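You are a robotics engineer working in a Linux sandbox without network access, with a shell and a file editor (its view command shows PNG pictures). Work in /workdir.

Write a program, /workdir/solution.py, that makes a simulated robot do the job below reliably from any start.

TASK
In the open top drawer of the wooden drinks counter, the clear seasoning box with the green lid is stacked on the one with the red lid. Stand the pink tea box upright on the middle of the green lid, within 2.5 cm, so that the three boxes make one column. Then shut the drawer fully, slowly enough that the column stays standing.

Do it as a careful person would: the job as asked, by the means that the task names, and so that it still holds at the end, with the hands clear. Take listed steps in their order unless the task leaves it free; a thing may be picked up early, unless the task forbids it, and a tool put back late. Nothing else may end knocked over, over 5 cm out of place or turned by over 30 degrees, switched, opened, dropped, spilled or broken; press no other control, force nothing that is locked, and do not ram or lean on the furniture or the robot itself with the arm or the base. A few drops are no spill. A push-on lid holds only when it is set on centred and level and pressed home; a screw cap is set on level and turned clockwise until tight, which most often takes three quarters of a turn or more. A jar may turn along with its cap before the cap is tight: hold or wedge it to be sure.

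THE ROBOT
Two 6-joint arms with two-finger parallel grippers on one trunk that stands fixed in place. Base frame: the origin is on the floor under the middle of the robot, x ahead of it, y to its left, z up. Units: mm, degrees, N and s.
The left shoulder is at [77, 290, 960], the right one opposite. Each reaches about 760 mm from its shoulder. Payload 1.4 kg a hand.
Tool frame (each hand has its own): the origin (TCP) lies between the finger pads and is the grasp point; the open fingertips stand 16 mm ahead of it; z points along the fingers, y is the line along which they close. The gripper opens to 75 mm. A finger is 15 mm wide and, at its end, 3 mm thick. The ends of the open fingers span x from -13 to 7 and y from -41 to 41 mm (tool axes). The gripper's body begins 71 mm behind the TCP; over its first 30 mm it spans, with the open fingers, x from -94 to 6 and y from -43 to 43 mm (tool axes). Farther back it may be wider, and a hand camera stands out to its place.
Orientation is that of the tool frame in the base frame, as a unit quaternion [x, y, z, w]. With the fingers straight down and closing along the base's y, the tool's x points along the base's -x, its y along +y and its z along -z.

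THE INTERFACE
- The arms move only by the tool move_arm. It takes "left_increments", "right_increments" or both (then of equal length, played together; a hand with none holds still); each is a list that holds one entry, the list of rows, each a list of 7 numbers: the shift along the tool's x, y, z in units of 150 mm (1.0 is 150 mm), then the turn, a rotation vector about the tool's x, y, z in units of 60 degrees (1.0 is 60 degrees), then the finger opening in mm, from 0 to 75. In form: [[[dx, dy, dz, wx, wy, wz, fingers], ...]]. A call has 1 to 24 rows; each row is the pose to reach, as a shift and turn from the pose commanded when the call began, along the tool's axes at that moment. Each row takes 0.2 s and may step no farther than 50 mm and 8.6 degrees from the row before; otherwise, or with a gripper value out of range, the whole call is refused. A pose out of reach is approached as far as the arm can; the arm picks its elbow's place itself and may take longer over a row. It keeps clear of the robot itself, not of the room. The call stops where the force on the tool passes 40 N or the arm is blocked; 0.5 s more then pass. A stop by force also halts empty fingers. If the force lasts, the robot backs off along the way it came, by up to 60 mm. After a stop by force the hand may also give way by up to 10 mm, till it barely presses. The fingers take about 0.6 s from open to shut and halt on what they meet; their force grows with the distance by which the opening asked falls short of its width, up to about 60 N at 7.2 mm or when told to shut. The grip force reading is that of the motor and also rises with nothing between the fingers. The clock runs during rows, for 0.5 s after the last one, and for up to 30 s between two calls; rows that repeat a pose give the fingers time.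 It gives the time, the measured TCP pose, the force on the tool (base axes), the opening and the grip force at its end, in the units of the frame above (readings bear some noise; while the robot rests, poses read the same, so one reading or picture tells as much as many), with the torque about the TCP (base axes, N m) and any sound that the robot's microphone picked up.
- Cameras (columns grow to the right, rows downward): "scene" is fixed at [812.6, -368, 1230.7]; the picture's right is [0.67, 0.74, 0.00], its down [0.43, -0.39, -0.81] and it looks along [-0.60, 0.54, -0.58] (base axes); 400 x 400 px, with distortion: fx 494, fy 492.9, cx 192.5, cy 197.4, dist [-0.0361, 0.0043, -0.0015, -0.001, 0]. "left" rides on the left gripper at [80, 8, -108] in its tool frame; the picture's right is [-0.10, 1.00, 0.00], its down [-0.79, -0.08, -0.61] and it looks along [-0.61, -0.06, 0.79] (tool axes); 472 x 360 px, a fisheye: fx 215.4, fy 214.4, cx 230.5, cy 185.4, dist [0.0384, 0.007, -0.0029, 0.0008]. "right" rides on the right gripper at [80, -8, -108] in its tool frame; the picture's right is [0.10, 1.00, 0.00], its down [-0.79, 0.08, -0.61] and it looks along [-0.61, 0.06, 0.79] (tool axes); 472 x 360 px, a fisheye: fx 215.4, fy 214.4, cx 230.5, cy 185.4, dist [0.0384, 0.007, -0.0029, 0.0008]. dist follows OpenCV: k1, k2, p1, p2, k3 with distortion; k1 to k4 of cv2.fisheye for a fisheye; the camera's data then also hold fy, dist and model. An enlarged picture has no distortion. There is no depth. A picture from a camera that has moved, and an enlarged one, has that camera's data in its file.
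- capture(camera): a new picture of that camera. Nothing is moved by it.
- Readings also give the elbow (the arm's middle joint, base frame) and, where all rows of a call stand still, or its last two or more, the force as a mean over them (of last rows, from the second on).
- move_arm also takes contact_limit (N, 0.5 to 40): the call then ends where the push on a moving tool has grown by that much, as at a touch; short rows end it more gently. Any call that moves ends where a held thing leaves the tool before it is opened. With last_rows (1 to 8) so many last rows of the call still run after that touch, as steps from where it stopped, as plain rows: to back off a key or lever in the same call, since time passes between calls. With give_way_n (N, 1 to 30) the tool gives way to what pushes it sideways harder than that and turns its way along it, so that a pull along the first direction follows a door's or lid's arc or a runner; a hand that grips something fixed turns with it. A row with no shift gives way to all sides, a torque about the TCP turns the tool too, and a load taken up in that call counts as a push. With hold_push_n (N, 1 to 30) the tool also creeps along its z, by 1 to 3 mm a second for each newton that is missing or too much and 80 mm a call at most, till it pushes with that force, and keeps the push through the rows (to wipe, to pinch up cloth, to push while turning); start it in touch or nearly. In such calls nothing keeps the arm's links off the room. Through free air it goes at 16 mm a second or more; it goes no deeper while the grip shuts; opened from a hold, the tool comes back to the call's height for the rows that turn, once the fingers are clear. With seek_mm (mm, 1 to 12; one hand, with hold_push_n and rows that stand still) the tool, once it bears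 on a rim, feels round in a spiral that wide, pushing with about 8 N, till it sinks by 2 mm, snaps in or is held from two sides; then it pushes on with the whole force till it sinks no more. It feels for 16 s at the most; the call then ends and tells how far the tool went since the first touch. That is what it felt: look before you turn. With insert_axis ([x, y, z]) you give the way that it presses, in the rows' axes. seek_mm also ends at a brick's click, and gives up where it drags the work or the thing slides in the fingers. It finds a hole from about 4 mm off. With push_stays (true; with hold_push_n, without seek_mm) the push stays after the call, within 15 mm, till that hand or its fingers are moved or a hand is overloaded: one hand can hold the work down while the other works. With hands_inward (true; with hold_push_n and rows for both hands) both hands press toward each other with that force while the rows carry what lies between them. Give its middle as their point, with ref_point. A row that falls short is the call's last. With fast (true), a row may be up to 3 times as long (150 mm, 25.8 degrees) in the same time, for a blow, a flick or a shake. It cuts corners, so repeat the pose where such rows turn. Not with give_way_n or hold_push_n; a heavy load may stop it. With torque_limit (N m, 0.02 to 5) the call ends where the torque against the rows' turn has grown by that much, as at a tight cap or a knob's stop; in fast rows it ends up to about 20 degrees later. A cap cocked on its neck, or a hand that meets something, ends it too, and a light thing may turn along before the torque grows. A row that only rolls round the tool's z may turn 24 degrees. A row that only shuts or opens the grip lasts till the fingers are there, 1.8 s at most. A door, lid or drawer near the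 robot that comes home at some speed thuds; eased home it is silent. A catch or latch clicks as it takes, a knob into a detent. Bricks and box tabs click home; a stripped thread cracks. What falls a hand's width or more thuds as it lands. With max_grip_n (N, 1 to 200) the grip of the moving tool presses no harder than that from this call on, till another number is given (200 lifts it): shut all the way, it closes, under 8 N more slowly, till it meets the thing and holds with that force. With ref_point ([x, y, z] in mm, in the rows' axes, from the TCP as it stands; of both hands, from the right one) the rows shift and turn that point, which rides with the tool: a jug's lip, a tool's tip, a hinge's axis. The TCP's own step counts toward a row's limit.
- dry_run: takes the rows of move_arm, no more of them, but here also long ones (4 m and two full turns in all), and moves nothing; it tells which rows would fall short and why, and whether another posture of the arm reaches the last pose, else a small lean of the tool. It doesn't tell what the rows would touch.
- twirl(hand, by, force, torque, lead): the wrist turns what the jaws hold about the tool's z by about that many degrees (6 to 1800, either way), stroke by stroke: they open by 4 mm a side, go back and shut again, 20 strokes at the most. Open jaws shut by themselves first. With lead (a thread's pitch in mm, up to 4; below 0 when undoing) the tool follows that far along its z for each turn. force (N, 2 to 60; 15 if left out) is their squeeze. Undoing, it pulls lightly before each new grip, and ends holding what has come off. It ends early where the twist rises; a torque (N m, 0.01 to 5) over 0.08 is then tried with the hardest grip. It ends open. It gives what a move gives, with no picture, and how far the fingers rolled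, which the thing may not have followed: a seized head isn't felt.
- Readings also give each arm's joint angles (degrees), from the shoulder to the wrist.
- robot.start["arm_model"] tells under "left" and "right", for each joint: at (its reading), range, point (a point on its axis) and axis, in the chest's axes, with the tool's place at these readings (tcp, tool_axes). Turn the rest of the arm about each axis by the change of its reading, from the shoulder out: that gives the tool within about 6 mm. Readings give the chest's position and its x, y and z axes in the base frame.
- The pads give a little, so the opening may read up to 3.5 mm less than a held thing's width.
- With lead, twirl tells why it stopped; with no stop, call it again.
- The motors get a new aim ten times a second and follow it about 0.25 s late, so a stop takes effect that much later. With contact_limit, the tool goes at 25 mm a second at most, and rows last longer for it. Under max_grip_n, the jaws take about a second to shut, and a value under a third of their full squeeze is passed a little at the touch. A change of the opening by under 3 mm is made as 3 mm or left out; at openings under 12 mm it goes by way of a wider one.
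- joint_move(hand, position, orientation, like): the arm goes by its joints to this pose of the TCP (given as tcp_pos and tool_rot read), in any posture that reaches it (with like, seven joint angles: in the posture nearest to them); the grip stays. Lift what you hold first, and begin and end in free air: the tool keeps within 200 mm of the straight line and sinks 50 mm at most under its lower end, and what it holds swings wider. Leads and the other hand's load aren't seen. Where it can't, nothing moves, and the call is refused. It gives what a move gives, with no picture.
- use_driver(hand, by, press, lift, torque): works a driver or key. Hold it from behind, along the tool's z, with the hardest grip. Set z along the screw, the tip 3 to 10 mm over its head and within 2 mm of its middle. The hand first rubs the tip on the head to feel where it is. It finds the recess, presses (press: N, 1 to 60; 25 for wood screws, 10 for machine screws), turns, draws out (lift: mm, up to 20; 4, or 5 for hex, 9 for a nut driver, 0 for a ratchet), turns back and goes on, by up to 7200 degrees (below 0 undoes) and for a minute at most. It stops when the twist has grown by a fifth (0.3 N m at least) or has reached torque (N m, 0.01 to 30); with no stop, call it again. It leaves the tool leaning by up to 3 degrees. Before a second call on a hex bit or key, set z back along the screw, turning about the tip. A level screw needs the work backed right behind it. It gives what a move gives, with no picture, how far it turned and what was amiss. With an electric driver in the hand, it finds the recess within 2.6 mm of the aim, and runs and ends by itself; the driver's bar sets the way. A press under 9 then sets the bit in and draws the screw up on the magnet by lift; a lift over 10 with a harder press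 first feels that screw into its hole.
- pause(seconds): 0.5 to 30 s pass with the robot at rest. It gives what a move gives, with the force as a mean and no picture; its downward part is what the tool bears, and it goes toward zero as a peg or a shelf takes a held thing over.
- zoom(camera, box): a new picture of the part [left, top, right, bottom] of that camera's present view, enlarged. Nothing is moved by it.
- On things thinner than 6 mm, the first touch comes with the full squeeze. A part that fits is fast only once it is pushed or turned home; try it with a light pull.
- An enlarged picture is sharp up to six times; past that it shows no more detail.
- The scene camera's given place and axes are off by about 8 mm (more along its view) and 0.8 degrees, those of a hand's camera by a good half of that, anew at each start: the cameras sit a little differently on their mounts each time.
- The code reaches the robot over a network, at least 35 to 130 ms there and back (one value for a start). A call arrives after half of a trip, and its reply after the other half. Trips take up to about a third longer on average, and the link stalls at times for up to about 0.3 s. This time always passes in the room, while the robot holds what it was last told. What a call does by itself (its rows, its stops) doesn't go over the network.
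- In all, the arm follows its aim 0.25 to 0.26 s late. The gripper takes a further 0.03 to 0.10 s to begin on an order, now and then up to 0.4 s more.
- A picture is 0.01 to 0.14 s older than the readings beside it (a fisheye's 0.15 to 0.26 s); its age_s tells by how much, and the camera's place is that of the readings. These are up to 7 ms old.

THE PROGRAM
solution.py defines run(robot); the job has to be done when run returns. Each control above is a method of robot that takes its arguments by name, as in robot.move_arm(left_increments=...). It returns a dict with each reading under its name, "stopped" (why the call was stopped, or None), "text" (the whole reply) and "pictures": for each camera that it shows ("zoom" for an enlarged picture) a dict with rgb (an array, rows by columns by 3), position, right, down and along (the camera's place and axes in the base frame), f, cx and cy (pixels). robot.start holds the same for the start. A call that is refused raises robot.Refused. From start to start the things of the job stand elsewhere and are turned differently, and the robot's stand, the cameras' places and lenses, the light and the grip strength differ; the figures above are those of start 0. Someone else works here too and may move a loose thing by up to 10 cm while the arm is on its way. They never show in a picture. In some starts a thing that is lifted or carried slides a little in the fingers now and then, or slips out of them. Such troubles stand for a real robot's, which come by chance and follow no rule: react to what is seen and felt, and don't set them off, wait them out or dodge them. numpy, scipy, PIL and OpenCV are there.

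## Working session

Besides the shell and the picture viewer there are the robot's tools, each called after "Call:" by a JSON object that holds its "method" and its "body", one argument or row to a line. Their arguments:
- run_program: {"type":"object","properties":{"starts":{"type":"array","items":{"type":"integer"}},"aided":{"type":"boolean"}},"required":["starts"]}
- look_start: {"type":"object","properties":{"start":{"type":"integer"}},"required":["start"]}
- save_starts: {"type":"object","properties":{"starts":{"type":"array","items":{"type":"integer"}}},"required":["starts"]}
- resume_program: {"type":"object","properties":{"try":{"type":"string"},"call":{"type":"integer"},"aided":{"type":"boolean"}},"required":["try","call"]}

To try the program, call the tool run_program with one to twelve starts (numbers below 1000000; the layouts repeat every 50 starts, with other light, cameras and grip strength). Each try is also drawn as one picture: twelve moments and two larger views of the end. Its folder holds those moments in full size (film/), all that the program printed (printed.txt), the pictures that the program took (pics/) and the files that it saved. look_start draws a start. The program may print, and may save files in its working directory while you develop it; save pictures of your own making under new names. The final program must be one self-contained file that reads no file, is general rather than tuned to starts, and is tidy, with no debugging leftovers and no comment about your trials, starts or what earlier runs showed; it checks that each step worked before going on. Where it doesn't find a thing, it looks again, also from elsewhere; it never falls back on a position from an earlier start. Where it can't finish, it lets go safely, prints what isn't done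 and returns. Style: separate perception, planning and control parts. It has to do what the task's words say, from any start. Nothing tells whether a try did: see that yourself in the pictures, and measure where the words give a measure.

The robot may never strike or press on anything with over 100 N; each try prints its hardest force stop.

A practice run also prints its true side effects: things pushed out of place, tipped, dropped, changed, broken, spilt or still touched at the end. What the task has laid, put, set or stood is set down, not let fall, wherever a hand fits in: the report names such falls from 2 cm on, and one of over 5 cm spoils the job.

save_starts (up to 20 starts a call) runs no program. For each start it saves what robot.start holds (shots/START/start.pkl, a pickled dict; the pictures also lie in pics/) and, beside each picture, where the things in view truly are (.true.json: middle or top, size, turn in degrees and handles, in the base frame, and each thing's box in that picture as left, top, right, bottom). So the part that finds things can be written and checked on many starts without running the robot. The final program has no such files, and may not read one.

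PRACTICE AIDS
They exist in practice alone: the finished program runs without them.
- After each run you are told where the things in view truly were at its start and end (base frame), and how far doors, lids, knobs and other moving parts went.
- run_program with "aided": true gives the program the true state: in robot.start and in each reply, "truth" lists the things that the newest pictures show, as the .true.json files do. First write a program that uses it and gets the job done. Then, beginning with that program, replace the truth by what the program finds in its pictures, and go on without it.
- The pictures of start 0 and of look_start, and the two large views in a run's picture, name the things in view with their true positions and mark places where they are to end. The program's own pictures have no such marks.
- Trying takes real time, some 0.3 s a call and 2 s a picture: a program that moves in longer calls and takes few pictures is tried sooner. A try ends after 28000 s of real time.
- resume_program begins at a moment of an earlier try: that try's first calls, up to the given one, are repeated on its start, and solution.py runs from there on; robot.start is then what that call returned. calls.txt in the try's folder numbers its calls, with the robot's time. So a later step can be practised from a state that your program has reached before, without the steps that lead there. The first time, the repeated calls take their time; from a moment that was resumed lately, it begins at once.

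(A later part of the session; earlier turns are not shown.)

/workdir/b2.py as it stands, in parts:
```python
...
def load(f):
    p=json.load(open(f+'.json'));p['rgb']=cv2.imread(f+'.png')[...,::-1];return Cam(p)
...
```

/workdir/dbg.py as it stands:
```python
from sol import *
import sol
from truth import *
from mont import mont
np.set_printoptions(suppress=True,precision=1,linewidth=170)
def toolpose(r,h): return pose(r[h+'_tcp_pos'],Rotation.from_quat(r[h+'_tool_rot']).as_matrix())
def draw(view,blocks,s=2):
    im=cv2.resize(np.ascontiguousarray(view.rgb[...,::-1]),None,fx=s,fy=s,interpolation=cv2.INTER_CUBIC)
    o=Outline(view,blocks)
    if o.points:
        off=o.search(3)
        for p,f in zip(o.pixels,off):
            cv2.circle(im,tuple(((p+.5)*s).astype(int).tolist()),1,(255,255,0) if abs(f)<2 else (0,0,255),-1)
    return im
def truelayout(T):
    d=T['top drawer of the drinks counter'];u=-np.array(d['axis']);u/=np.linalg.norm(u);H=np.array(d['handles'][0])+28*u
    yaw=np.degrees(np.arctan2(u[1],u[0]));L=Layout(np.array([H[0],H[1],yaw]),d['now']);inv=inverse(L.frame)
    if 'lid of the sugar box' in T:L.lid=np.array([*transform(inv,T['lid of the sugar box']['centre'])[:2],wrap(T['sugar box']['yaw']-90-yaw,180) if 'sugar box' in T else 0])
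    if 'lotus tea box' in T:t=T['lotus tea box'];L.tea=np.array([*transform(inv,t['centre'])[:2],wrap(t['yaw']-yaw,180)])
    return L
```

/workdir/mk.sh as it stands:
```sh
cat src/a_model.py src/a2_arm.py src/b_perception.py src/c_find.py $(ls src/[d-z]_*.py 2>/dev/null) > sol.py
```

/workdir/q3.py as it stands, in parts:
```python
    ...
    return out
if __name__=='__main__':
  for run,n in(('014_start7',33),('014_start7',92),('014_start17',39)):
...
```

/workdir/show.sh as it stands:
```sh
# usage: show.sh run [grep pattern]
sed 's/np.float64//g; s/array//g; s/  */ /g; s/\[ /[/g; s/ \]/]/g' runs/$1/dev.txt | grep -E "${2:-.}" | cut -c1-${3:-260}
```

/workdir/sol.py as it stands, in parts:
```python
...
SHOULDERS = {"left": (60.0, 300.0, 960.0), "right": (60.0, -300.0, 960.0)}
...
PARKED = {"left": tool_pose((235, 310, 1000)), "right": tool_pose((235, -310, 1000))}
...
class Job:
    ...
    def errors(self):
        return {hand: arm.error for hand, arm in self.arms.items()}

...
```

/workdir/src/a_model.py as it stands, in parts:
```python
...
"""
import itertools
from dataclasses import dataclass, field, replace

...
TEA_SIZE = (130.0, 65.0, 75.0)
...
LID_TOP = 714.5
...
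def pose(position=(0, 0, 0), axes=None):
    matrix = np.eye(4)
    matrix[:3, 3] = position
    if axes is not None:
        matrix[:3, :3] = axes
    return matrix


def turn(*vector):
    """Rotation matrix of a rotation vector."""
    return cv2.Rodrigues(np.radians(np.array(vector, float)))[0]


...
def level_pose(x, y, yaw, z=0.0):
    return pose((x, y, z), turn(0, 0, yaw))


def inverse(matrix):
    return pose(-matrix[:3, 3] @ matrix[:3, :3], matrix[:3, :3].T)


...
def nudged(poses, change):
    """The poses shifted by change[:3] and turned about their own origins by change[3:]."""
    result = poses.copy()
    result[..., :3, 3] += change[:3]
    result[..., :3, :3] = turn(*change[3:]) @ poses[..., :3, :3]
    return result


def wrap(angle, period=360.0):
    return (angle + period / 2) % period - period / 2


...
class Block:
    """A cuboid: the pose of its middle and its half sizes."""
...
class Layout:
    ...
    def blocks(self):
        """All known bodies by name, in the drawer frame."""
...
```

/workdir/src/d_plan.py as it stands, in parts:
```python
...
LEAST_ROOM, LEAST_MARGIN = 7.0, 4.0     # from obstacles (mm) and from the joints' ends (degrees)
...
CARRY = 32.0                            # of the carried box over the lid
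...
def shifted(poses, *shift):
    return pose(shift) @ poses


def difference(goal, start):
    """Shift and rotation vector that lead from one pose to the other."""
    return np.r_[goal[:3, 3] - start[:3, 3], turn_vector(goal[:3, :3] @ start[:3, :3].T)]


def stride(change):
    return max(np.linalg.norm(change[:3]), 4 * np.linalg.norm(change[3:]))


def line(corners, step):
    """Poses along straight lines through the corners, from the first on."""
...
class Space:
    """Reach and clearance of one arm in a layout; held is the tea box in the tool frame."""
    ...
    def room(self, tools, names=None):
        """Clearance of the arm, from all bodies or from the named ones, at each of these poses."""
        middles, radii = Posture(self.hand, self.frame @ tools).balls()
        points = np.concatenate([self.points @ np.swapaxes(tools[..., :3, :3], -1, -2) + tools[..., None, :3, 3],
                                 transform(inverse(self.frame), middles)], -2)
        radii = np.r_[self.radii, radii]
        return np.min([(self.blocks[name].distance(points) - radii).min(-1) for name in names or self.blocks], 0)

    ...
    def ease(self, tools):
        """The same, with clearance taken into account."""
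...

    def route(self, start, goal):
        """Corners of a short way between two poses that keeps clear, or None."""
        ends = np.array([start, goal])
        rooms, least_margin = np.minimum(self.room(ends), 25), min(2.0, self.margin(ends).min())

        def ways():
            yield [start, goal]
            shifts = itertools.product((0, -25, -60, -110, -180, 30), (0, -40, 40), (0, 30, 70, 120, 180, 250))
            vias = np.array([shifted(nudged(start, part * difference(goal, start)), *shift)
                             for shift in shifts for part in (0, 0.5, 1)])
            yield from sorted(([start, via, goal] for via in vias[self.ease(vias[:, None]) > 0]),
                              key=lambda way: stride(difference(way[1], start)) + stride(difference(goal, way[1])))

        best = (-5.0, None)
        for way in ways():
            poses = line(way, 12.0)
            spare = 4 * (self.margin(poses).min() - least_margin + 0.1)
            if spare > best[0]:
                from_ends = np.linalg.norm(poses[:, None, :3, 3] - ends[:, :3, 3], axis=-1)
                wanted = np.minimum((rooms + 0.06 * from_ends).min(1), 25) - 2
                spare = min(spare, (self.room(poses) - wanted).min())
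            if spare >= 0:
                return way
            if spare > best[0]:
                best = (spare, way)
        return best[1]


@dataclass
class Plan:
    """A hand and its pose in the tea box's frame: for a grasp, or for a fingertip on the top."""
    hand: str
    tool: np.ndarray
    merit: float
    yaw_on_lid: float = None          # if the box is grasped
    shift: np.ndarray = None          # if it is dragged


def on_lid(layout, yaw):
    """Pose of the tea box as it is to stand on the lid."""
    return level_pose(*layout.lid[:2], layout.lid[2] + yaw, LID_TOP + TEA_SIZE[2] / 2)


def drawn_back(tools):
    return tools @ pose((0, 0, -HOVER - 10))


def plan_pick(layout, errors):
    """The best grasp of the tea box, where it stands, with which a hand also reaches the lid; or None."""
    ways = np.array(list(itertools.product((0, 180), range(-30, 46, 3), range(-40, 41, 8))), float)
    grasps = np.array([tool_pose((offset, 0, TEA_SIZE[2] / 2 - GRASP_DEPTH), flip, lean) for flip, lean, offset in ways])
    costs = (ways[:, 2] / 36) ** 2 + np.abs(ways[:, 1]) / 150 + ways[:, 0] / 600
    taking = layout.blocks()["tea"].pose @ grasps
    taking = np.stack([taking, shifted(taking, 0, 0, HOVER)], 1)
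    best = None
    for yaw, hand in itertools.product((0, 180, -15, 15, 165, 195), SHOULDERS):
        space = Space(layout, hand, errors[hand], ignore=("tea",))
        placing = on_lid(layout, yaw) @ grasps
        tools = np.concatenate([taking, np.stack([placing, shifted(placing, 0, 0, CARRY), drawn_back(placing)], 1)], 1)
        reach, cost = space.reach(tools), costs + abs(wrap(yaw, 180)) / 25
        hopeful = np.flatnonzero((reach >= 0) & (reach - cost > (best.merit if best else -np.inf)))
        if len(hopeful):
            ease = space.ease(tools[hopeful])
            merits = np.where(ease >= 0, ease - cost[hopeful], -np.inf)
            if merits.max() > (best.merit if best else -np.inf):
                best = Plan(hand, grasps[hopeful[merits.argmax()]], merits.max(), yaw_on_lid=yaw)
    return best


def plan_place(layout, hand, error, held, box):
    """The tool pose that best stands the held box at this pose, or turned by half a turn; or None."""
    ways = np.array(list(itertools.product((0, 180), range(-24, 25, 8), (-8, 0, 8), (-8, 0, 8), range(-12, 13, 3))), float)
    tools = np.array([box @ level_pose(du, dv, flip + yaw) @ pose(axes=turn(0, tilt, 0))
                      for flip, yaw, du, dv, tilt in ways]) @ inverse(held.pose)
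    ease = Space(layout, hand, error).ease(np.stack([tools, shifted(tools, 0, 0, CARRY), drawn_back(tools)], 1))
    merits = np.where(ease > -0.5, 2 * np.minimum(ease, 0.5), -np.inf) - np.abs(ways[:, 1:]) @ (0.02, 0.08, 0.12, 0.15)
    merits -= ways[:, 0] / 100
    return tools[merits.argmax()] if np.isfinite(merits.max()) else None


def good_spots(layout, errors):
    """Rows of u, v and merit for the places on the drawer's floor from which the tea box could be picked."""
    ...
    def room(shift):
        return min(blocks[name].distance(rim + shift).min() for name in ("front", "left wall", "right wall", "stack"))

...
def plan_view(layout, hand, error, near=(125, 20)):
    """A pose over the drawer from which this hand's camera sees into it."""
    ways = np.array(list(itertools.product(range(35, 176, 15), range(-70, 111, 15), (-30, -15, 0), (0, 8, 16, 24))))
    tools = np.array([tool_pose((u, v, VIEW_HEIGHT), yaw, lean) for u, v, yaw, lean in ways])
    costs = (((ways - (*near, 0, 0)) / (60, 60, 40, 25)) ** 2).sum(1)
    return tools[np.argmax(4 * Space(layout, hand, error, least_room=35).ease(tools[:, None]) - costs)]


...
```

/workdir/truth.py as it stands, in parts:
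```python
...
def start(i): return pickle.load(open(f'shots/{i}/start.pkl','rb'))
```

```bash
cd /workdir; sh show.sh 014_start17 . 270 | tail -62 | head -40; sh show.sh 014_start17 "push|thud" 120 | tail -8;  sh show.sh 014_start22 "push|thud" 120 | tail -8;  sh show.sh 014_start3 "push|thud" 120 | tail -8
```

```text
 #72 t127.9 left rows 3 d [7. -1.4 6.4] at [577.0, 28.2, 680.7] F [0.5, 0.6, 1.9] gap 74.9 0.0 
 #73 t129.0 left rows 2 d [6.6 0.7 -1.7] at [570.7, 30.8, 674.7] F [1.4, -0.2, 1.1] gap 74.9 0.0 
 #74 t130.0 left rows 2 d [-2.4 0.2 -1.2] at [570.3, 30.8, 674.6] F [-0.7, 0.2, 1.6] gap 74.9 0.1 
 #75 t131.0 left rows 2 d [-2.8 0.3 -1.] at [568.8, 32.3, 673.4] F [-0.9, 1.1, 0.1] gap 74.9 0.1 
 #76 t132.0 left rows 2 d [-5. -0.6 -0.5] at [569.5, 31.4, 674.1] F [-2.1, 2.2, 0.1] gap 74.9 0.0 
 #77 t134.0 left rows 7 d [31.3 -0.8 34.9] at [574.5, 30.8, 636.0] F [-1.5, 0.2, 4.1] gap 74.9 0.0 
 #78 t136.6 left rows 6 d [0. 0. 0.] at [574.7, 28.5, 636.4] F [-3.0, 2.8, 3.8] gap 64.6 10.5 {'max_grip_n': 14.0} 
 #79 t138.2 left rows 5 d [-42. -0.2 -26.8] at [568.6, 32.4, 655.8] F [4.5, -2.5, -6.9] gap 64.3 8.9 
LOOK #80 FAIL d6 err [-4.1 6.9 -4.2 -0.1 2.9 1.6] at [174.2 82. 652.] lid [132.3 -75.1 -0.1] op299 tea None 574.0 TRUE (([192.6, 78. , 628.]), -17, 3) wo0.00/1 li1.00/62 ('HELD', ([-0. , 0.4, 32.]), 'box', ([194.6, 76.2, 628.]), ([0.7, 2.1, -17.4]))
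 #81 t142.5 left rows 5 d [-29.7 1.1 -32.7] at [567.2, 33.0, 701.4] F [4.1, -2.8, -5.6] gap 64.3 8.7 
LOOK #82 ok d8 err [-4.1 7.9 -7.5 -1.1 2.6 1.6] at [172.6 83.7 694.6] lid [132.3 -75.1 -0.1] op299 tea None 574.0 TRUE (([191.6, 78. , 673.]), -17, 3) wo0.84/28 li0.85/209 ('HELD', ([-0.6, 0.3, 31.3]), 'box', ([193. , 77.5, 671.5]), ([0. , 1.9, -17.9]))
 #83 t146.8 left rows 5 d [-37.2 -8.1 -30.3] at [565.0, 26.4, 742.9] F [1.0, 0.5, -4.3] gap 64.3 9.5 
LOOK #84 ok d5 err [-2. 7.2 -8.4 -1.3 2.4 1.7] at [172.7 76.4 734.9] lid [132.2 -75.1 -0.1] op299 tea None 574.0 TRUE (([188.6, 72. , 714.]), -18, 4) wo1.00/107 li0.99/235 ('HELD', ([-0.8, 0.1, 30.6]), 'box', ([192.3, 70.1, 712.3]), ([0.3, 2.8, -18.3]))
 #85 t150.0 left rows 10 d [4.2 -13.3 -91.6] at [499.3, 31.3, 808.7] F [4.9, -3.6, -4.4] gap 64.3 8.9 
LOOK #86 ok d7 err [0.3 6.2 -8.2 -1.3 1.8 2.5] at [109. 81.7 801.1] lid [132.4 -75.1 -0.1] op299 tea None 574.0 TRUE (([126.6, 82. , 781.]), 0, 2) pa1.00/216 le1.00/292 ri0.49/176 wo1.00/218 li0.84/238 ('HELD', ([-0.6, 0.2, 29.8]), 'box', ([129.8, 82.3, 779.7]), ([0.9, 
 #87 t153.1 left rows 10 d [6.9 -156.9 5.2] at [500.7, -127.3, 810.6] F [-1.4, 1.6, -1.1] gap 64.3 8.7 
LOOK #88 ok d9 err [3.4 10.3 -8.6 -0.9 1.9 2.4] at [110.1 -72.9 802.7] lid [132.4 -75.1 -0.1] op299 tea None 574.0 TRUE (([130.6, -76. , 783.]), -1, 2) pa1.00/160 le0.52/141 ri0.96/279 wo1.00/217 ('HELD', ([-0.2, 0.2, 30.4]), 'box', ([132.6, -72.7, 782.3]), ([-0.1, -2.6
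 #89 t154.9 left rows 3 d [-1.5 -1.1 -0.4] at [501.1, -129.3, 813.1] F [-7.2, 8.5, -1.5] gap 64.3 8.2 
LOOK #90 ok d3 err [1.5 8.9 -7.8 -0.9 2.2 1.9] at [108.4 -76.1 806.3] lid [133.1 -75.1 -0.1] op298 tea None 574.0 TRUE (([128.6, -79. , 785.]), 0, 2) pa1.00/216 le0.67/140 ri0.95/284 wo1.00/207 li0.78/123 ('HELD', ([-0.4, 0. , 30.]), 'box', ([129.6, -75.8, 785.1]), ([0.
 #91 t157.2 left rows 5 d [15.1 -1.9 3.6] at [495.8, -129.5, 788.8] F [6.4, -9.0, -3.1] gap 64.3 8.9 
 #92 t158.2 left rows 2 d [-4.6 0.6 -3.5] at [494.5, -128.2, 789.3] F [-0.9, 1.2, -3.2] gap 64.3 8.2 
 #93 t159.2 left rows 2 d [-5. -0.7 -2.2] at [494.2, -126.1, 792.8] F [-1.4, 2.3, -3.6] gap 64.3 9.1 
 #94 t160.2 left rows 2 d [-2.5 -2.8 0.3] at [495.4, -128.6, 796.0] F [2.2, -1.9, -3.0] gap 64.3 8.4 
 #95 t161.4 left rows 3 d [5.8 -0.1 5.6] at [497.8, -131.1, 797.2] F [-0.3, -0.7, -0.9] gap 64.3 8.7 
 #96 t163.4 left rows 6 d [0. 0. 0.] at [502.8, -135.5, 801.1] F [3.6, -5.3, -2.3] gap 74.9 0.0 {'max_grip_n': 14.0} 
 #97 t165.7 left rows 8 d [7. 1. -64.1] at [452.4, -138.4, 841.5] F [2.8, -3.1, -1.2] gap 74.9 0.1 
 #98 t168.0 left rows 8 d [-63.3 119.5 12.2] at [502.1, -16.4, 897.3] F [-6.6, 5.7, -1.0] gap 74.9 0.0 
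LOOK #99 ok d13 err [-1.8 5.6 -5.3 -1. 2.2 3.2] at [109. 33.3 892.4] lid [133.8 -75.4 -1.8] op297 tea [126.6 -80.9 -0.1] 714.5 TRUE (([125.6, -80. , 755.]), 0, 0) pa1.00/129 le1.00/279 ri0.60/305 wo0.59/297 li0.91/76 te0.98/353 
PLAN plan_push ('right', [(([7.7, 0. , -6.4]), ([-12.3, -45. , 755.3])), (([9.7, 2.6, -0.]), ([281.6, -49.1, 745.]))])
 #100 t175.9 left rows 24 d [262. 241.4 -247.8] at [237.7, 304.1, 1008.0] F [2.2, -0.8, 1.1] gap 74.9 0.0 
 #101 t182.3 right rows 6 d [0. 0. 0.] at [235.1, -313.6, 999.3] F [-0.2, 0.5, -0.3] gap 0.0 0.2 {'max_grip_n': 14.0} 
 #102 t186.6 right rows 18 d [-111.5 226.3 240.4] at [343.7, -99.5, 750.9] F [-0.5, -1.5, 2.0] gap 0.0 0.1 
 #103 t188.0 right rows 4 d [-3. -18.4 14.6] at [367.1, -92.3, 757.2] F [-1.0, 0.0, 2.2] gap 0.0 0.0 
 #104 t189.8 right rows 6 d [4.1 -23.6 32.1] at [393.2, -95.4, 749.3] F [-10.4, -0.6, 6.5] gap 0.0 0.1 
push 11.8 off [-0.1 -0.3 -5.4 -1.8 -0. 1.6] F [-10.4 -0.4 6.5]
 #105 t191.6 right rows 6 d [1.7 -27.4 28.9] at [428.0, -96.0, 746.8] F [-10.5, -0.2, 5.2] gap 0.0 0.0 
push 47.3 off [-0.4 -1.2 -6.7 -0.3 0.7 0.3] F [-10.5 0. 5.2]
 #106 t193.4 right rows 6 d [0.9 -25.8 31.] at [466.3, -96.1, 745.1] F [-10.0, 0.2, 3.8] gap 0.0 0.0 
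push 86.3 off [-0.7 -1.6 -7.1 -0.4 1.1 -0.] F [-10. 0.4 3.8]
 #107 t195.2 right rows 6 d [1.6 -22.8 33.6] at [504.1, -95.9, 742.8] F [-9.4, 0.4, 2.3] gap 0.0 0.0 
push 208.1 off [-0.8 -2.2 -8.3 -0.1 1.3 -1.1] F [-11.2 -1.7 2.1]
push 250.9 off [-0.5 -2.8 -8.1 0.2 1.4 -0.7] F [-14.3 -3.3 4.2]
push 284.9 off [-0.2 -3.1 -8. 0.5 1.1 -1.] F [-13.8 -4.2 2.3]
push 290.5 off [-0.1 -2.5 -7.1 -0.2 0.8 -0.3] F [-14. -4.3 1.2]
push 296.5 off [0. 0.8 -2.5 -0.2 0.7 0.5] F [-13.2 -4.1 0.2]
push 301.8 off [-0. 2.5 0.6 0.2 -0.1 0.7] F [-14.3 -3.8 2.2]
push 303.4 off [-0. 2.7 0.4 0.3 -1. 0.3] F [-21.1 -6. 3.6]
push 303.9 off [-0. 2.4 0.1 0.2 -1.1 0.3] F [-27.6 -8.2 4.8]
push 255.1 off [-0.6 0.3 -1.3 -0. 0.2 0.1] F [-8.7 2.1 4.]
push 287.6 off [-0.6 0.5 -1.1 -0.1 0.1 0.3] F [-13.1 2.6 5.9]
push 295.3 off [-0.6 0.6 -1.1 -0.1 -0.1 0.2] F [-9.6 2.6 5.4]
push 300.5 off [-0.5 0.5 -0.2 -0.3 0.3 0.3] F [-7.9 1.2 2.4]
push 304.0 off [-0.5 0.5 -0.5 -0.1 0.1 0.] F [-9.7 2.5 4.]
push 307.7 off [-0.7 0.7 -1.1 0.4 -0.4 -0.] F [-18.4 4.5 6.7]
push 308.1 off [-0.5 0.4 -1.4 0.8 -1. 0.7] F [-23.9 5.8 7.8]
push 308.4 off [-0.4 0.3 -1.6 0.9 -0.9 1.] F [-28.9 5.8 7.6]
push 223.9 off [-1.6 1.3 3.1 0.4 -0.2 0.7] F [-10. 4. 5.9]
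push 265.4 off [-0.6 0.5 1.5 -0.3 -0.4 -0.2] F [-10.9 4.2 6.2]
push 287.8 off [-0.1 -0. 0.8 0.4 -0.4 0.2] F [-11.2 3.3 5.3]
push 293.1 off [1.5 -1.5 -1.4 -0.1 0.4 -0.3] F [-11.6 3.7 6.4]
 #91 t159.2 right rows 11 d [3.4 2.2 3.8] at [672.1, 0.5, 748.0] F [-13.8, -7.6, 8.3] gap 0.6 1.0 ['heard: thud']
push 297.5 off [1.4 -1.4 -1.5 -0.2 0.2 -0.4] F [-15.2 4.3 8.3]
push 297.9 off [1.1 -1.2 -1.5 0.1 -0.1 0.] F [-20. 4.1 9.2]
push 298.7 off [1. -1.2 -1.8 0.7 -0.4 1.2] F [-26.7 5.5 9.6]
```

```bash
cd /workdir; python - <<'E'
import re
p='src/d_plan.py';s=open(p).read()
a=s.index('    def route(self');b=s.index('@dataclass\nclass Plan')
s=s[:a]+'''    def route(self, start, goal):
        """Corners of a short way between two poses that keeps clear, or None."""
        nodes = [start, goal]
        ends, change = np.array(nodes), difference(goal, start)
        rooms, least_margin = np.minimum(self.room(ends), 25), min(2.0, self.margin(ends).min()) - 0.1

        @functools.cache
        def spare(first, second):
            """Clearance on the line between two nodes beyond what is wanted, which is less near the ends."""
            poses = line([nodes[first], nodes[second]], 12.0)
            margin = 4 * (self.margin(poses).min() - least_margin)
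            from_ends = np.linalg.norm(poses[:, None, :3, 3] - ends[:, :3, 3], axis=-1)
            wanted = np.minimum((rooms + 0.06 * from_ends).min(1), 25) - 2
            return margin if margin < -5 else min(margin, (self.room(poses) - wanted).min())

        @functools.cache
        def length(first, second):
            return stride(difference(nodes[second], nodes[first]))

        def ways():
            yield 0, 1
            bases = [nudged(start, change * np.repeat(parts, 3))
                     for parts in ((0, 0), (0, 0.4), (0.5, 0.5), (1, 0.6), (1, 1))]
            shifts = itertools.product((0, -20, -50, -110, -180, 20), (0, -15, 15, -40, 40), (0, 35, 70, 120, 180, 250))
            vias = np.array([shifted(base, *shift) for shift in shifts for base in bases])
            nodes.extend(vias[self.ease(vias[:, None]) > 0])
            order = sorted(range(2, len(nodes)), key=lambda via: length(0, via) + length(via, 1))
            yield from ((0, via, 1) for via in order)
            firsts = [via for via in order if spare(0, via) >= 0][:20]
            seconds = [via for via in order if spare(via, 1) >= 0][:20]
            yield from sorted(((0, a, b, 1) for a in firsts for b in seconds),
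                              key=lambda way: sum(map(length, way, way[1:])))

        best = (-5.0, None)
        for way in ways():
            if all(spare(*leg) > best[0] for leg in zip(way, way[1:])):
                best = (min(map(spare, way, way[1:])), [nodes[index] for index in way])
            if best[0] >= 0:
                break
        return best[1]


'''+s[b:]
open(p,'w').write(s)
p='src/a_model.py';s=open(p).read()
s=s.replace('import itertools\n','import functools\nimport itertools\n');open(p,'w').write(s)
E
sh mk.sh; cat truth.py | head -30; cat > q4.py <<'E'
import sys,time
from dbg import *
import json,glob
def lay(k):
    T={}
    for f in glob.glob(f'shots/{k}/pics/*.true.json'):
        t=json.load(open(f));t=t['things'] if isinstance(t,dict) else t
        for x in t:T[x['name']]=x
    return truelayout(T)
if __name__=='__main__':
  rng=np.random.default_rng(int(sys.argv[1]));bad=0;N=0;tt=[]
  for k in range(int(sys.argv[2]),30,2):
    L=lay(k)
    if L.lid is None:L.lid=np.array([132,-75.,0])
    err={h:np.r_[rng.normal(0,5,3),rng.normal(0,2,3)] for h in SHOULDERS}
    spots=good_spots(L,err)
    for rep in range(3):
        for _ in range(30):
            L.tea=np.array([rng.uniform(120,240),rng.uniform(25,105),rng.normal(0,9)])
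            p=plan_pick(L,err)
            if p and (not len(spots) or p.merit>spots[:,2].max()-1.2):break
        else: print(k,'no pick');break
        h=p.hand;g=L.blocks()['tea'].pose@p.tool
        v=plan_view(L,h,err[h]);park=inverse(L.frame)@PARKED[h]
        held=Block(nudged(inverse(p.tool),np.r_[rng.normal(0,4),0,rng.normal(2,4),0,rng.normal(0,3),0]),np.array(TEA_SIZE)/2)
        L2=replace(L,tea=None);lift=nudged(shifted(g,0,0,32),np.r_[rng.normal(0,2,3),rng.normal(0,.6,3)])
        t=plan_place(L2,h,err[h],held,on_lid(L,p.yaw_on_lid))
        if t is None: print(k,'no place');bad+=1;continue
        S=Space(L,h,err[h]);S2=Space(L2,h,err[h],64,held)
        aside=lift[1,3]-L.lid[1];b=shifted(t,0,aside,CARRY);ok=S2.ease(b[None,None])[0]>=0
        L3=replace(L,tea=np.r_[L.lid[:2],p.yaw_on_lid],tea_foot=LID_TOP);S3=Space(L3,h,err[h])
        legs=[('park-view',S,park,v),('view-hover',S,v,shifted(g,0,0,80)),('hover-view',S,shifted(g,0,0,56),v)]
        legs+=[('lift-beside',S2,lift,b),('beside-lid',S2,b,shifted(t,0,0,CARRY))] if ok else [('lift-lid',S2,lift,shifted(t,0,0,CARRY))]
        legs+=[('lid-view',S3,drawn_back(t),plan_view(L3,h,err[h]))]
        for name,sp,a,b_ in legs:
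            t0=time.time();w=sp.route(a,b_);dt=time.time()-t0;N+=1;tt.append(dt)
            if w is None or len(w)>3 or dt>1.5 or name=='lift-lid':
                print(k,h,L.tea,name,w and len(w),'%.1fs'%dt,'ends',sp.room(np.array([a,b_])),w and 'min %.1f'%sp.room(line(w,10)).min())
            bad+=w is None
  print('bad',bad,'of',N,'mean t',np.mean(tt))
E
(python q4.py 0 0 > /tmp/a.txt 2>&1 &) ; python q4.py 1 1; sleep 5; cat /tmp/a.txt
```

```text
import json,numpy as np,pickle
def truth(i):
    T={}
    for c in ['scene','left','right']:
        for t in json.load(open(f'shots/{i}/pics/000_{c}.true.json'))['things']:
            T.setdefault(t['name'],t)
    return T
def start(i): return pickle.load(open(f'shots/{i}/start.pkl','rb'))
1 left [159.6  88.1  -4.3] view-hover None 1.2s ends [73.5 11.4] None
1 left [159.6  88.1  -4.3] hover-view None 1.2s ends [11.4 73.5] None
1 left [159.6  88.1  -4.3] lid-view None 0.7s ends [22.1 73.5] None
1 right [235.4  83.   -1.6] lift-beside None 8.5s ends [27.9 36.3] None
1 right [183.4  61.7   1.5] lift-beside 3 5.8s ends [15.1 42.6] min 15.1
7 left [157.1  56.6   6.3] lift-beside None 1.7s ends [20.8 47.6] None
7 left [157.1  56.6   6.3] lid-view None 0.9s ends [33.9 73.5] None
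7 left [209.8  60.4  11.9] lift-beside 4 6.3s ends [22.4 47.6] min 22.4
11 right [210.4  52.    0.3] lift-beside 3 8.2s ends [11.2 44.9] min 11.2
11 right [229.8  78.6  -8.2] lift-beside None 9.0s ends [18.4 36.2] None
11 right [216.7  46.4  -4.7] lift-beside None 9.7s ends [16.4 31.2] None
13 right [165.2  74.8   7.6] lift-beside 3 5.9s ends [12.3 46.9] min 12.3
13 right [237.5  40.8   4.9] lift-beside None 9.0s ends [14.2 37.2] None
15 left [125.9  79.5   9.5] hover-view 3 2.4s ends [13.7 73.5] min 13.4
15 left [125.9  79.5   9.5] lift-beside 4 13.5s ends [18.2 47.6] min 18.2
17 left [216.3  96.1   1.3] lift-beside None 9.3s ends [12.  18.8] None
23 right [190.8  65.2  -2.8] lift-beside 3 7.3s ends [22.9 42.6] min 22.4
23 right [181.6  88.3  15.2] lift-beside 4 9.0s ends [10.5 35.2] min 10.5
25 left [163.4  48.1 -19.1] lift-beside 4 6.9s ends [16.5 41.1] min 16.5
25 left [232.   60.7 -13.2] lift-beside 4 8.4s ends [23.9 46.8] min 22.1
25 left [171.9  46.9   7.6] lift-beside 4 7.7s ends [14.9 37.2] min 14.9
27 right [175.3  80.1  14. ] hover-view 3 4.6s ends [12.7 97.8] min 12.7
27 right [175.3  80.1  14. ] lift-beside 3 4.9s ends [11.6 45.7] min 11.6
27 right [216.1  51.6  -7.1] lift-beside None 7.1s ends [20.9 38.5] None
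27 right [218.3  40.5   2.4] lift-beside None 8.7s ends [16.2 32.7] None
29 right [226.6  65.2  12.3] lift-beside 4 8.3s ends [24.7 46.2] min 20.9
bad 12 of 270 mean t 0.724707078050684
```

```bash
cd /workdir; sleep 20; cat /tmp/a.txt; cat > q5.py <<'E'
from q4 import *
import sol
def case(k,tea,hand=None):
    L=lay(k);L.tea=np.array(tea);err={h:np.zeros(6) for h in SHOULDERS}
    if L.lid is None:L.lid=np.array([132,-75.,0])
    p=plan_pick(L,err);h=p.hand;print(k,L.drawer,h,'z',p.tool[:3,2],'p',p.tool[:3,3],'yaw',p.yaw_on_lid,'merit',p.merit)
    g=L.blocks()['tea'].pose@p.tool;held=Block(inverse(p.tool),np.array(TEA_SIZE)/2)
    L2=replace(L,tea=None);S2=Space(L2,h,err[h],64,held)
    for du in(0,-20,-40,-60):
        P=np.array([shifted(g,du,0,z) for z in range(30,200,20)])
        R={n:S2.room(P,[n]) for n in S2.blocks}
        print(du,' '.join('%s%3.0f'%(min(R,key=lambda n:R[n][i])[:3],min(r[i] for r in R.values())) for i in range(len(P))),S2.margin(P).min())
    v=plan_view(L,h,err[h]);print('view',v[:3,3],v[:3,2],Space(L,h,err[h]).margin(v))
    S=Space(L,h,err[h]);P=line([v,shifted(g,0,0,80)],20);print(S.margin(P),S.room(P))
case(11,(229.8,78.6,-8.2));case(27,(216,51.6,-7));case(1,(159.6,88.1,-4.3));case(7,(157,56.6,6.3));case(17,(216,96,1.3))
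E
python q5.py
```

```text
0 right [222.9  27.7 -11.2] lift-beside 3 7.7s ends [19.7 43.3] min 19.7
0 right [193.8  55.7  -6.7] lift-beside 3 8.0s ends [26.5 44. ] min 22.3
4 left [134.9  48.1   2.3] lift-beside None 1.6s ends [ 7.9 29.1] None
4 left [134.9  48.1   2.3] lid-view None 1.0s ends [19.  73.5] None
4 right [186.3  72.5  11.1] lift-beside 3 6.6s ends [17.4 46.9] min 17.4
4 left [129.4  77.2   0.8] lift-beside None 1.8s ends [17.5 35. ] None
4 left [129.4  77.2   0.8] lid-view None 0.9s ends [21.5 73.5] None
6 left [136.9  78.6  -9.4] lift-lid None 1.0s ends [16.4 29.8] None
6 left [136.9  78.6  -9.4] lid-view None 0.8s ends [24.8 73.5] None
6 right [237.8  70.7  -0.5] lift-beside None 9.7s ends [22.9 45.1] None
6 right [235.5  30.8  -4.3] lift-beside None 9.7s ends [18.  19.5] None
8 left [225.3  31.9  -8.3] lift-beside 4 5.9s ends [19.9 47.6] min 19.9
10 right [180.4  85.3  -6.7] hover-view 3 5.3s ends [ 11.9 100. ] min 11.9
10 right [180.4  85.3  -6.7] lift-beside 3 6.5s ends [11.4 41.7] min 11.4
10 right [202.1  90.9   5.1] hover-view 3 5.0s ends [ 10.9 100. ] min 10.9
10 right [202.1  90.9   5.1] lift-beside 4 6.7s ends [10.6 43.4] min 10.6
10 right [210.4  60.1  -5.7] lift-beside None 9.2s ends [12.  39.1] None
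12 right [214.7  69.5 -13.6] lift-beside 3 8.2s ends [23.3 45. ] min 20.6
14 right [218.7  39.3  -9. ] lift-beside 4 7.9s ends [22.2 46.2] min 22.2
14 right [195.8  53.5  -2.9] lift-beside 4 7.6s ends [28.4 44.3] min 22.8
16 right [232.4  56.    5.1] lift-beside 3 8.4s ends [22.2 45.1] min 18.3
18 right [193.3  55.6  -6.3] lift-beside 3 6.3s ends [11.7 42.2] min 11.7
18 right [235.3  73.3   3.3] lift-beside None 8.6s ends [20.9 46.9] None
18 right [172.1  86.   11.7] lift-beside 3 5.1s ends [11.8 43.3] min 11.8
20 left [173.7  57.5 -10.3] lift-beside 4 8.1s ends [22.2 40.7] min 22.2
20 left [231.2  58.4   1.2] lift-beside 4 6.4s ends [23.1 40.7] min 23.1
22 left [120.7  82.7  -7.8] lift-beside None 1.5s ends [15.5 30. ] None
22 left [120.7  82.7  -7.8] lid-view None 0.8s ends [18.6 73.5] None
22 left [134.3  59.2 -14.1] lift-beside None 1.5s ends [25.4 26.6] None
22 left [134.3  59.2 -14.1] lid-view None 0.9s ends [19.  73.5] None
22 right [210.   38.1 -12.1] lift-beside 3 7.2s ends [22.2 47.6] min 20.9
24 right [189.2  88.6  21.5] lift-beside 3 8.2s ends [10.1 36.4] min 10.1
26 right [206.2  56.9  12.4] lift-beside 4 7.5s ends [18.1 44.7] min 18.1
26 right [234.8  82.3  -1.5] lift-beside None 9.0s ends [24. 43.] None
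26 right [214.8  62.2  -8.5] view-hover 3 4.8s ends [104.6  22.9] min 21.3
26 right [214.8  62.2  -8.5] lift-beside None 7.2s ends [24.7 40.7] None
28 right [159.1  83.7 -15.5] hover-view 3 4.5s ends [ 8.6 91.6] min 8.6
28 right [152.5  55.1  -1.8] hover-view 3 4.7s ends [ 7.8 91.6] min 7.8
bad 16 of 269 mean t 0.8780829862147902
11 [ 450.8 -107.2   45. ] right z [ 0.6  0.  -0.8] p [-32.    0.   11.5] yaw 0 merit -0.05012345679012342
0 lef 21 lef 21 lef 21 lef 21 fro 23 fro 25 wor  9 wor-11 wor -1 15.338448844563686
-20 fro  3 fro  3 fro  3 fro  3 fro  3 fro  7 wor  9 wor  1 wor  1 25.1113237296872
-40 fro-17 fro-17 fro-17 fro-17 fro-17 pan-12 pan -1 pan 18 wor 21 34.86433322039835
-60 pan-22 pan-22 pan-22 pan-22 pan-22 pan-22 pan -3 pan 17 pan 37 44.5947950781476
view [ 80.  20. 885.] [ 0.3  0.  -1. ] 11.423180227217301
[11.4 14.  16.2 18.2 19.9 21.2 22.2 22.7 22.9 22.6 21.8 20.6 18.8] [100.   96.3  96.   98.9  83.2  63.9  44.5  25.5   9.4   3.6   5.8  14.1  15.8]
27 [415.8 -72.2  45. ] right z [ 0.5  0.  -0.8] p [-32.    0.   11.5] yaw 0 merit -0.2532631938148626
0 fro 13 fro 13 fro 13 fro 13 fro 14 pan 20 wor  9 wor -5 wor -1 12.591995343290876
-20 fro -7 fro -7 fro -7 fro -7 fro -4 pan  2 pan 16 wor 15 wor 15 22.43499207641389
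-40 pan-21 pan-21 pan-21 pan-21 pan-21 pan -9 pan 11 pan 31 wor 35 32.26424977009438
-60 han-28 pan-15 pan-15 pan-15 pan-12 pan -7 pan 12 pan 32 pan 51 42.07790245402535
view [ 95.  20. 885.] [ 0.3  0.  -1. ] 9.070784931253513
[ 9.1 11.4 13.4 15.1 16.5 17.5 18.1 18.4 18.3 17.8 16.9 15.5] [105.1 103.8 103.1  99.2  80.8  61.   41.4  22.9   8.2   5.2   6.2  13.1]
1 [380.8 -37.2  45. ] right z [ 0.5  0.  -0.9] p [24.   0.  11.5] yaw 0 merit -0.6430602098346058
0 fro 15 fro 15 fro 15 fro 15 fro 18 pan 24 pan 35 lef 44 lef 44 6.21651970523979
-20 fro -5 fro -5 fro -5 fro -5 pan  1 pan  7 pan 23 pan 41 lef 44 16.025670537240302
-40 fro-21 fro-21 fro-21 fro-21 pan-19 pan -2 pan 18 fro 33 fro 33 25.81875100949088
-60 han-22 pan-14 pan-14 pan-14 pan-14 pan -1 fro 13 fro 13 fro 13 35.59366541424117
view [ 95.  20. 885.] [ 0.3  0.  -1. ] 11.258965222852623
[11.3 12.9 14.2 15.1 15.8 16.  15.8 15.3 14.4 13.1 11.4  9.3] [83.3 82.  81.2 81.  81.1 63.8 45.  27.4 13.   7.9  8.5 14.9]
7 [344.8  -1.2  45. ] left z [ 0.1  0.  -1. ] p [ 0.   0.  11.5] yaw 180 merit 0.98
0 wor 19 wor 20 wor 24 wor 26 wor 25 wor 24 wor 23 wor 24 wor 33 41.073165808512215
-20 fro  8 fro  9 pan 15 pan 25 pan 40 wor 44 wor 43 wor 44 wor 49 42.051746675751225
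-40 fro-12 fro -9 pan -3 pan 13 fro 30 fro 30 fro 30 fro 30 fro 30 42.867748203473575
-60 pan-27 pan-27 pan-10 fro 10 fro 10 fro 10 fro 10 fro 10 fro 10 40.50995558093818
view [125.  20. 885.] [ 0.  0. -1.] 22.533957458844753
[22.5 26.7 30.7 34.6 38.4 42.2 45.8 49.  48.9 48.8 48.7] [73.5 69.9 66.3 58.5 48.1 40.5 36.9 33.5 30.9 28.1 28. ]
17 [393. -45.  -0.] left z [ 0.7  0.  -0.7] p [-24.    0.   11.5] yaw 0 merit -0.27163055143248416
0 fro 15 fro 15 fro 15 fro 15 fro 15 fro 15 wor  9 wor -2 wor -1 29.513880844073668
-20 fro -5 fro -5 fro -5 fro -5 fro -5 fro -4 pan  3 pan 16 wor 18 37.84298816159776
-40 fro-20 fro-20 fro-20 fro-20 fro-20 pan-20 pan-10 pan 10 pan 30 46.03987031224543
-60 pan-14 pan-14 pan-14 pan-14 pan-14 pan-14 pan -8 pan 10 pan 30 51.355233710268635
view [110.  35. 885.] [ 0.4 -0.1 -0.9] 10.951875440431678
[11.  15.1 18.9 22.3 25.4 28.  30.1 31.8 33.  33.7 33.8 33.4] [101.7  97.6  93.7  82.8  62.5  42.4  23.1   6.7   1.6   1.9   8.2  11.7]
```

```bash
cd /workdir; cp src/d_plan.py /tmp/d_plan_via.py; python - <<'E'
p='src/d_plan.py';s=open(p).read()
a=s.index('    def route(self');b=s.index('@dataclass\nclass Plan')
s=s[:a]+'''    def route(self, start, goal):
        """Corners of a short way between two poses that keeps clear, or None."""
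        ends = np.array([start, goal])
        rooms, least_margin = self.room(ends), min(LEAST_MARGIN, self.margin(ends).min())

        def lack(poses):
            """By how much the poses fall short of the reach and room that are wanted, less so near the ends."""
            from_ends = np.linalg.norm(poses[..., None, :3, 3] - ends[:, :3, 3], axis=-1)
            wanted = np.minimum((rooms + 0.1 * from_ends).min(-1), 25)
            return np.maximum(np.maximum(wanted - self.room(poses), 4 * (least_margin - self.margin(poses))), 0)

        way = line(ends, max(18.0, stride(difference(goal, start)) / 14))
        if len(way) < 3 or lack(line(ends, 10.0)).max() < 2:
            return ends
        offsets = np.array(list(itertools.product((0, -1, 1), repeat=3)))
        for step in (45, 45, 30, 20, 13, 8, 5, 3):
            options = np.array([shifted(way[1:-1], *(step * offset)) for offset in offsets]).swapaxes(0, 1)
            way[1:-1] = tautest(start, options, goal, 5 * lack(options) ** 2)
        poses = line(way, 10.0)
        clear = self.room(poses).min() > min(rooms.min(), LEAST_ROOM) - 2.5
        return way if clear and self.margin(poses).min() > min(least_margin, 1) - 1 else None


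def tautest(start, options, goal, costs):
    """One pose of each row of options, so that they cost least and make short, even steps from start to goal."""
    def strain(first, second):
        squares = ((first[:, None, :3, 3] - second[:, :3, 3]) ** 2).sum(-1)
        return squares * (1 + squares / 2500)

    totals, choices = strain(start[None], options[0])[0] + costs[0], []
    for before, row, cost in zip(options, options[1:], costs[1:]):
        sums = totals[:, None] + strain(before, row)
        choices.append(sums.argmin(0))
        totals = sums.min(0) + cost
    chosen = [np.argmin(totals + strain(goal[None], options[-1])[0])]
    for choice in reversed(choices):
        chosen.insert(0, choice[chosen[0]])
    return options[np.arange(len(options)), chosen]


'''+s[b:]
# hand stays within a quarter turn or so of its natural way round
s=s.replace('''    ways = np.array(list(itertools.product((0, 180), range(-30, 46, 3), range(-40, 41, 8))), float)
    grasps''','''    flips = [flip for flip in (0, 180) if abs(wrap(layout.tea[2] + flip)) < 125]
    ways = np.array(list(itertools.product(flips, range(-30, 46, 3), range(-40, 41, 8))), float)
    grasps''')
s=s.replace('''    costs = (ways[:, 2] / 36) ** 2 + np.abs(ways[:, 1]) / 150 + ways[:, 0] / 600
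''','''    costs = (ways[:, 2] / 36) ** 2 + np.abs(ways[:, 1]) / 150
''')
s=s.replace('''    for yaw, hand in itertools.product((0, 180, -15, 15, 165, 195), SHOULDERS):
        space = Space(layout, hand, errors[hand], ignore=("tea",))
        placing = on_lid(layout, yaw) @ grasps
''','''    for yaw, hand in itertools.product((0, -15, 15), SHOULDERS):
        space = Space(layout, hand, errors[hand], ignore=("tea",))
        placing = np.array([on_lid(layout, yaw + flip) for flip in ways[:, 0]]) @ grasps
''')
s=s.replace("costs + abs(wrap(yaw, 180)) / 25","costs + abs(yaw) / 25")
s=s.replace("best = Plan(hand, grasps[hopeful[merits.argmax()]], merits.max(), yaw_on_lid=yaw)","index = hopeful[merits.argmax()]\n                best = Plan(hand, grasps[index], merits.max(), yaw_on_lid=yaw + ways[index, 0])")
s=s.replace('''    """The tool pose that best stands the held box at this pose, or turned by half a turn; or None."""
    ways = np.array(list(itertools.product((0, 180), range(-24, 25, 8), (-8, 0, 8), (-8, 0, 8), range(-12, 13, 3))), float)
    tools = np.array([box @ level_pose(du, dv, flip + yaw) @ pose(axes=turn(0, tilt, 0))
                      for flip, yaw, du, dv, tilt in ways]) @ inverse(held.pose)
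''','''    """The tool pose that best stands the held box at this pose or close to it; or None."""
    ways = np.array(list(itertools.product((-8, 0, 8), (-8, 0, 8), range(-24, 25, 8), range(-12, 13, 3))), float)
    tools = np.array([box @ level_pose(*way[:3]) @ pose(axes=turn(0, way[3], 0)) for way in ways]) @ inverse(held.pose)
''')
s=s.replace('''np.abs(ways[:, 1:]) @ (0.02, 0.08, 0.12, 0.15)
    merits -= ways[:, 0] / 100
''','''np.abs(ways) @ (0.08, 0.12, 0.02, 0.15)
''')
open(p,'w').write(s)
p='src/a_model.py';s=open(p).read()
s=s.replace('import functools\n','');open(p,'w').write(s)
s=open('q4.py').read()
s=s.replace("if w is None or len(w)>3 or dt>1.5 or name=='lift-lid':","if w is None or dt>1.8 or name=='lift-lid' or sp.room(line(w,10)).min()<min(12,sp.room(np.array([a,b_])).min()-1):").replace("w and len(w)","w is not None and len(w)").replace("w and 'min","w is not None and 'min")
open('q4.py','w').write(s)
E
sh mk.sh; (python q4.py 0 0 > /tmp/a.txt 2>&1 &) ; python q4.py 1 1; sleep 15; cat /tmp/a.txt
```

```text
1 right [235.4  83.   -1.6] lift-beside 12 0.7s ends [27.9 36.3] min 7.6
11 right [229.8  78.6  -8.2] lift-beside 11 0.6s ends [18.4 36.2] min 7.3
11 right [216.7  46.4  -4.7] lift-beside 11 0.6s ends [16.4 31.2] min 11.0
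17 right [167.3  48.   16.5] view-hover 12 0.6s ends [104.6   9.5] min 8.4
17 left [216.3  96.1   1.3] lift-beside 10 0.5s ends [12.  18.8] min 8.5
27 right [218.3  40.5   2.4] lift-beside 11 0.6s ends [16.2 32.7] min 8.8
bad 0 of 270 mean t 0.24908462012255633
8 left [225.3  31.9  -8.3] view-hover 13 0.6s ends [73.5  8.7] min 6.8
8 left [222.2  36.1 -12.7] view-hover 13 0.7s ends [73.5  7.5] min 5.9
14 right [237.7  71.  -10.1] view-hover 14 0.7s ends [95.7  6.9] min 5.2
20 right [227.5  61.8   0.7] lift-beside 11 0.6s ends [19.4 46.9] min 10.7
26 right [238.5  58.2   8.3] lift-beside False 0.6s ends [24.5 31.2] False
26 right [230.3  48.2  -6.2] lift-beside 11 0.6s ends [24.3 41.2] min 7.7
bad 1 of 270 mean t 0.2441832736686424
```

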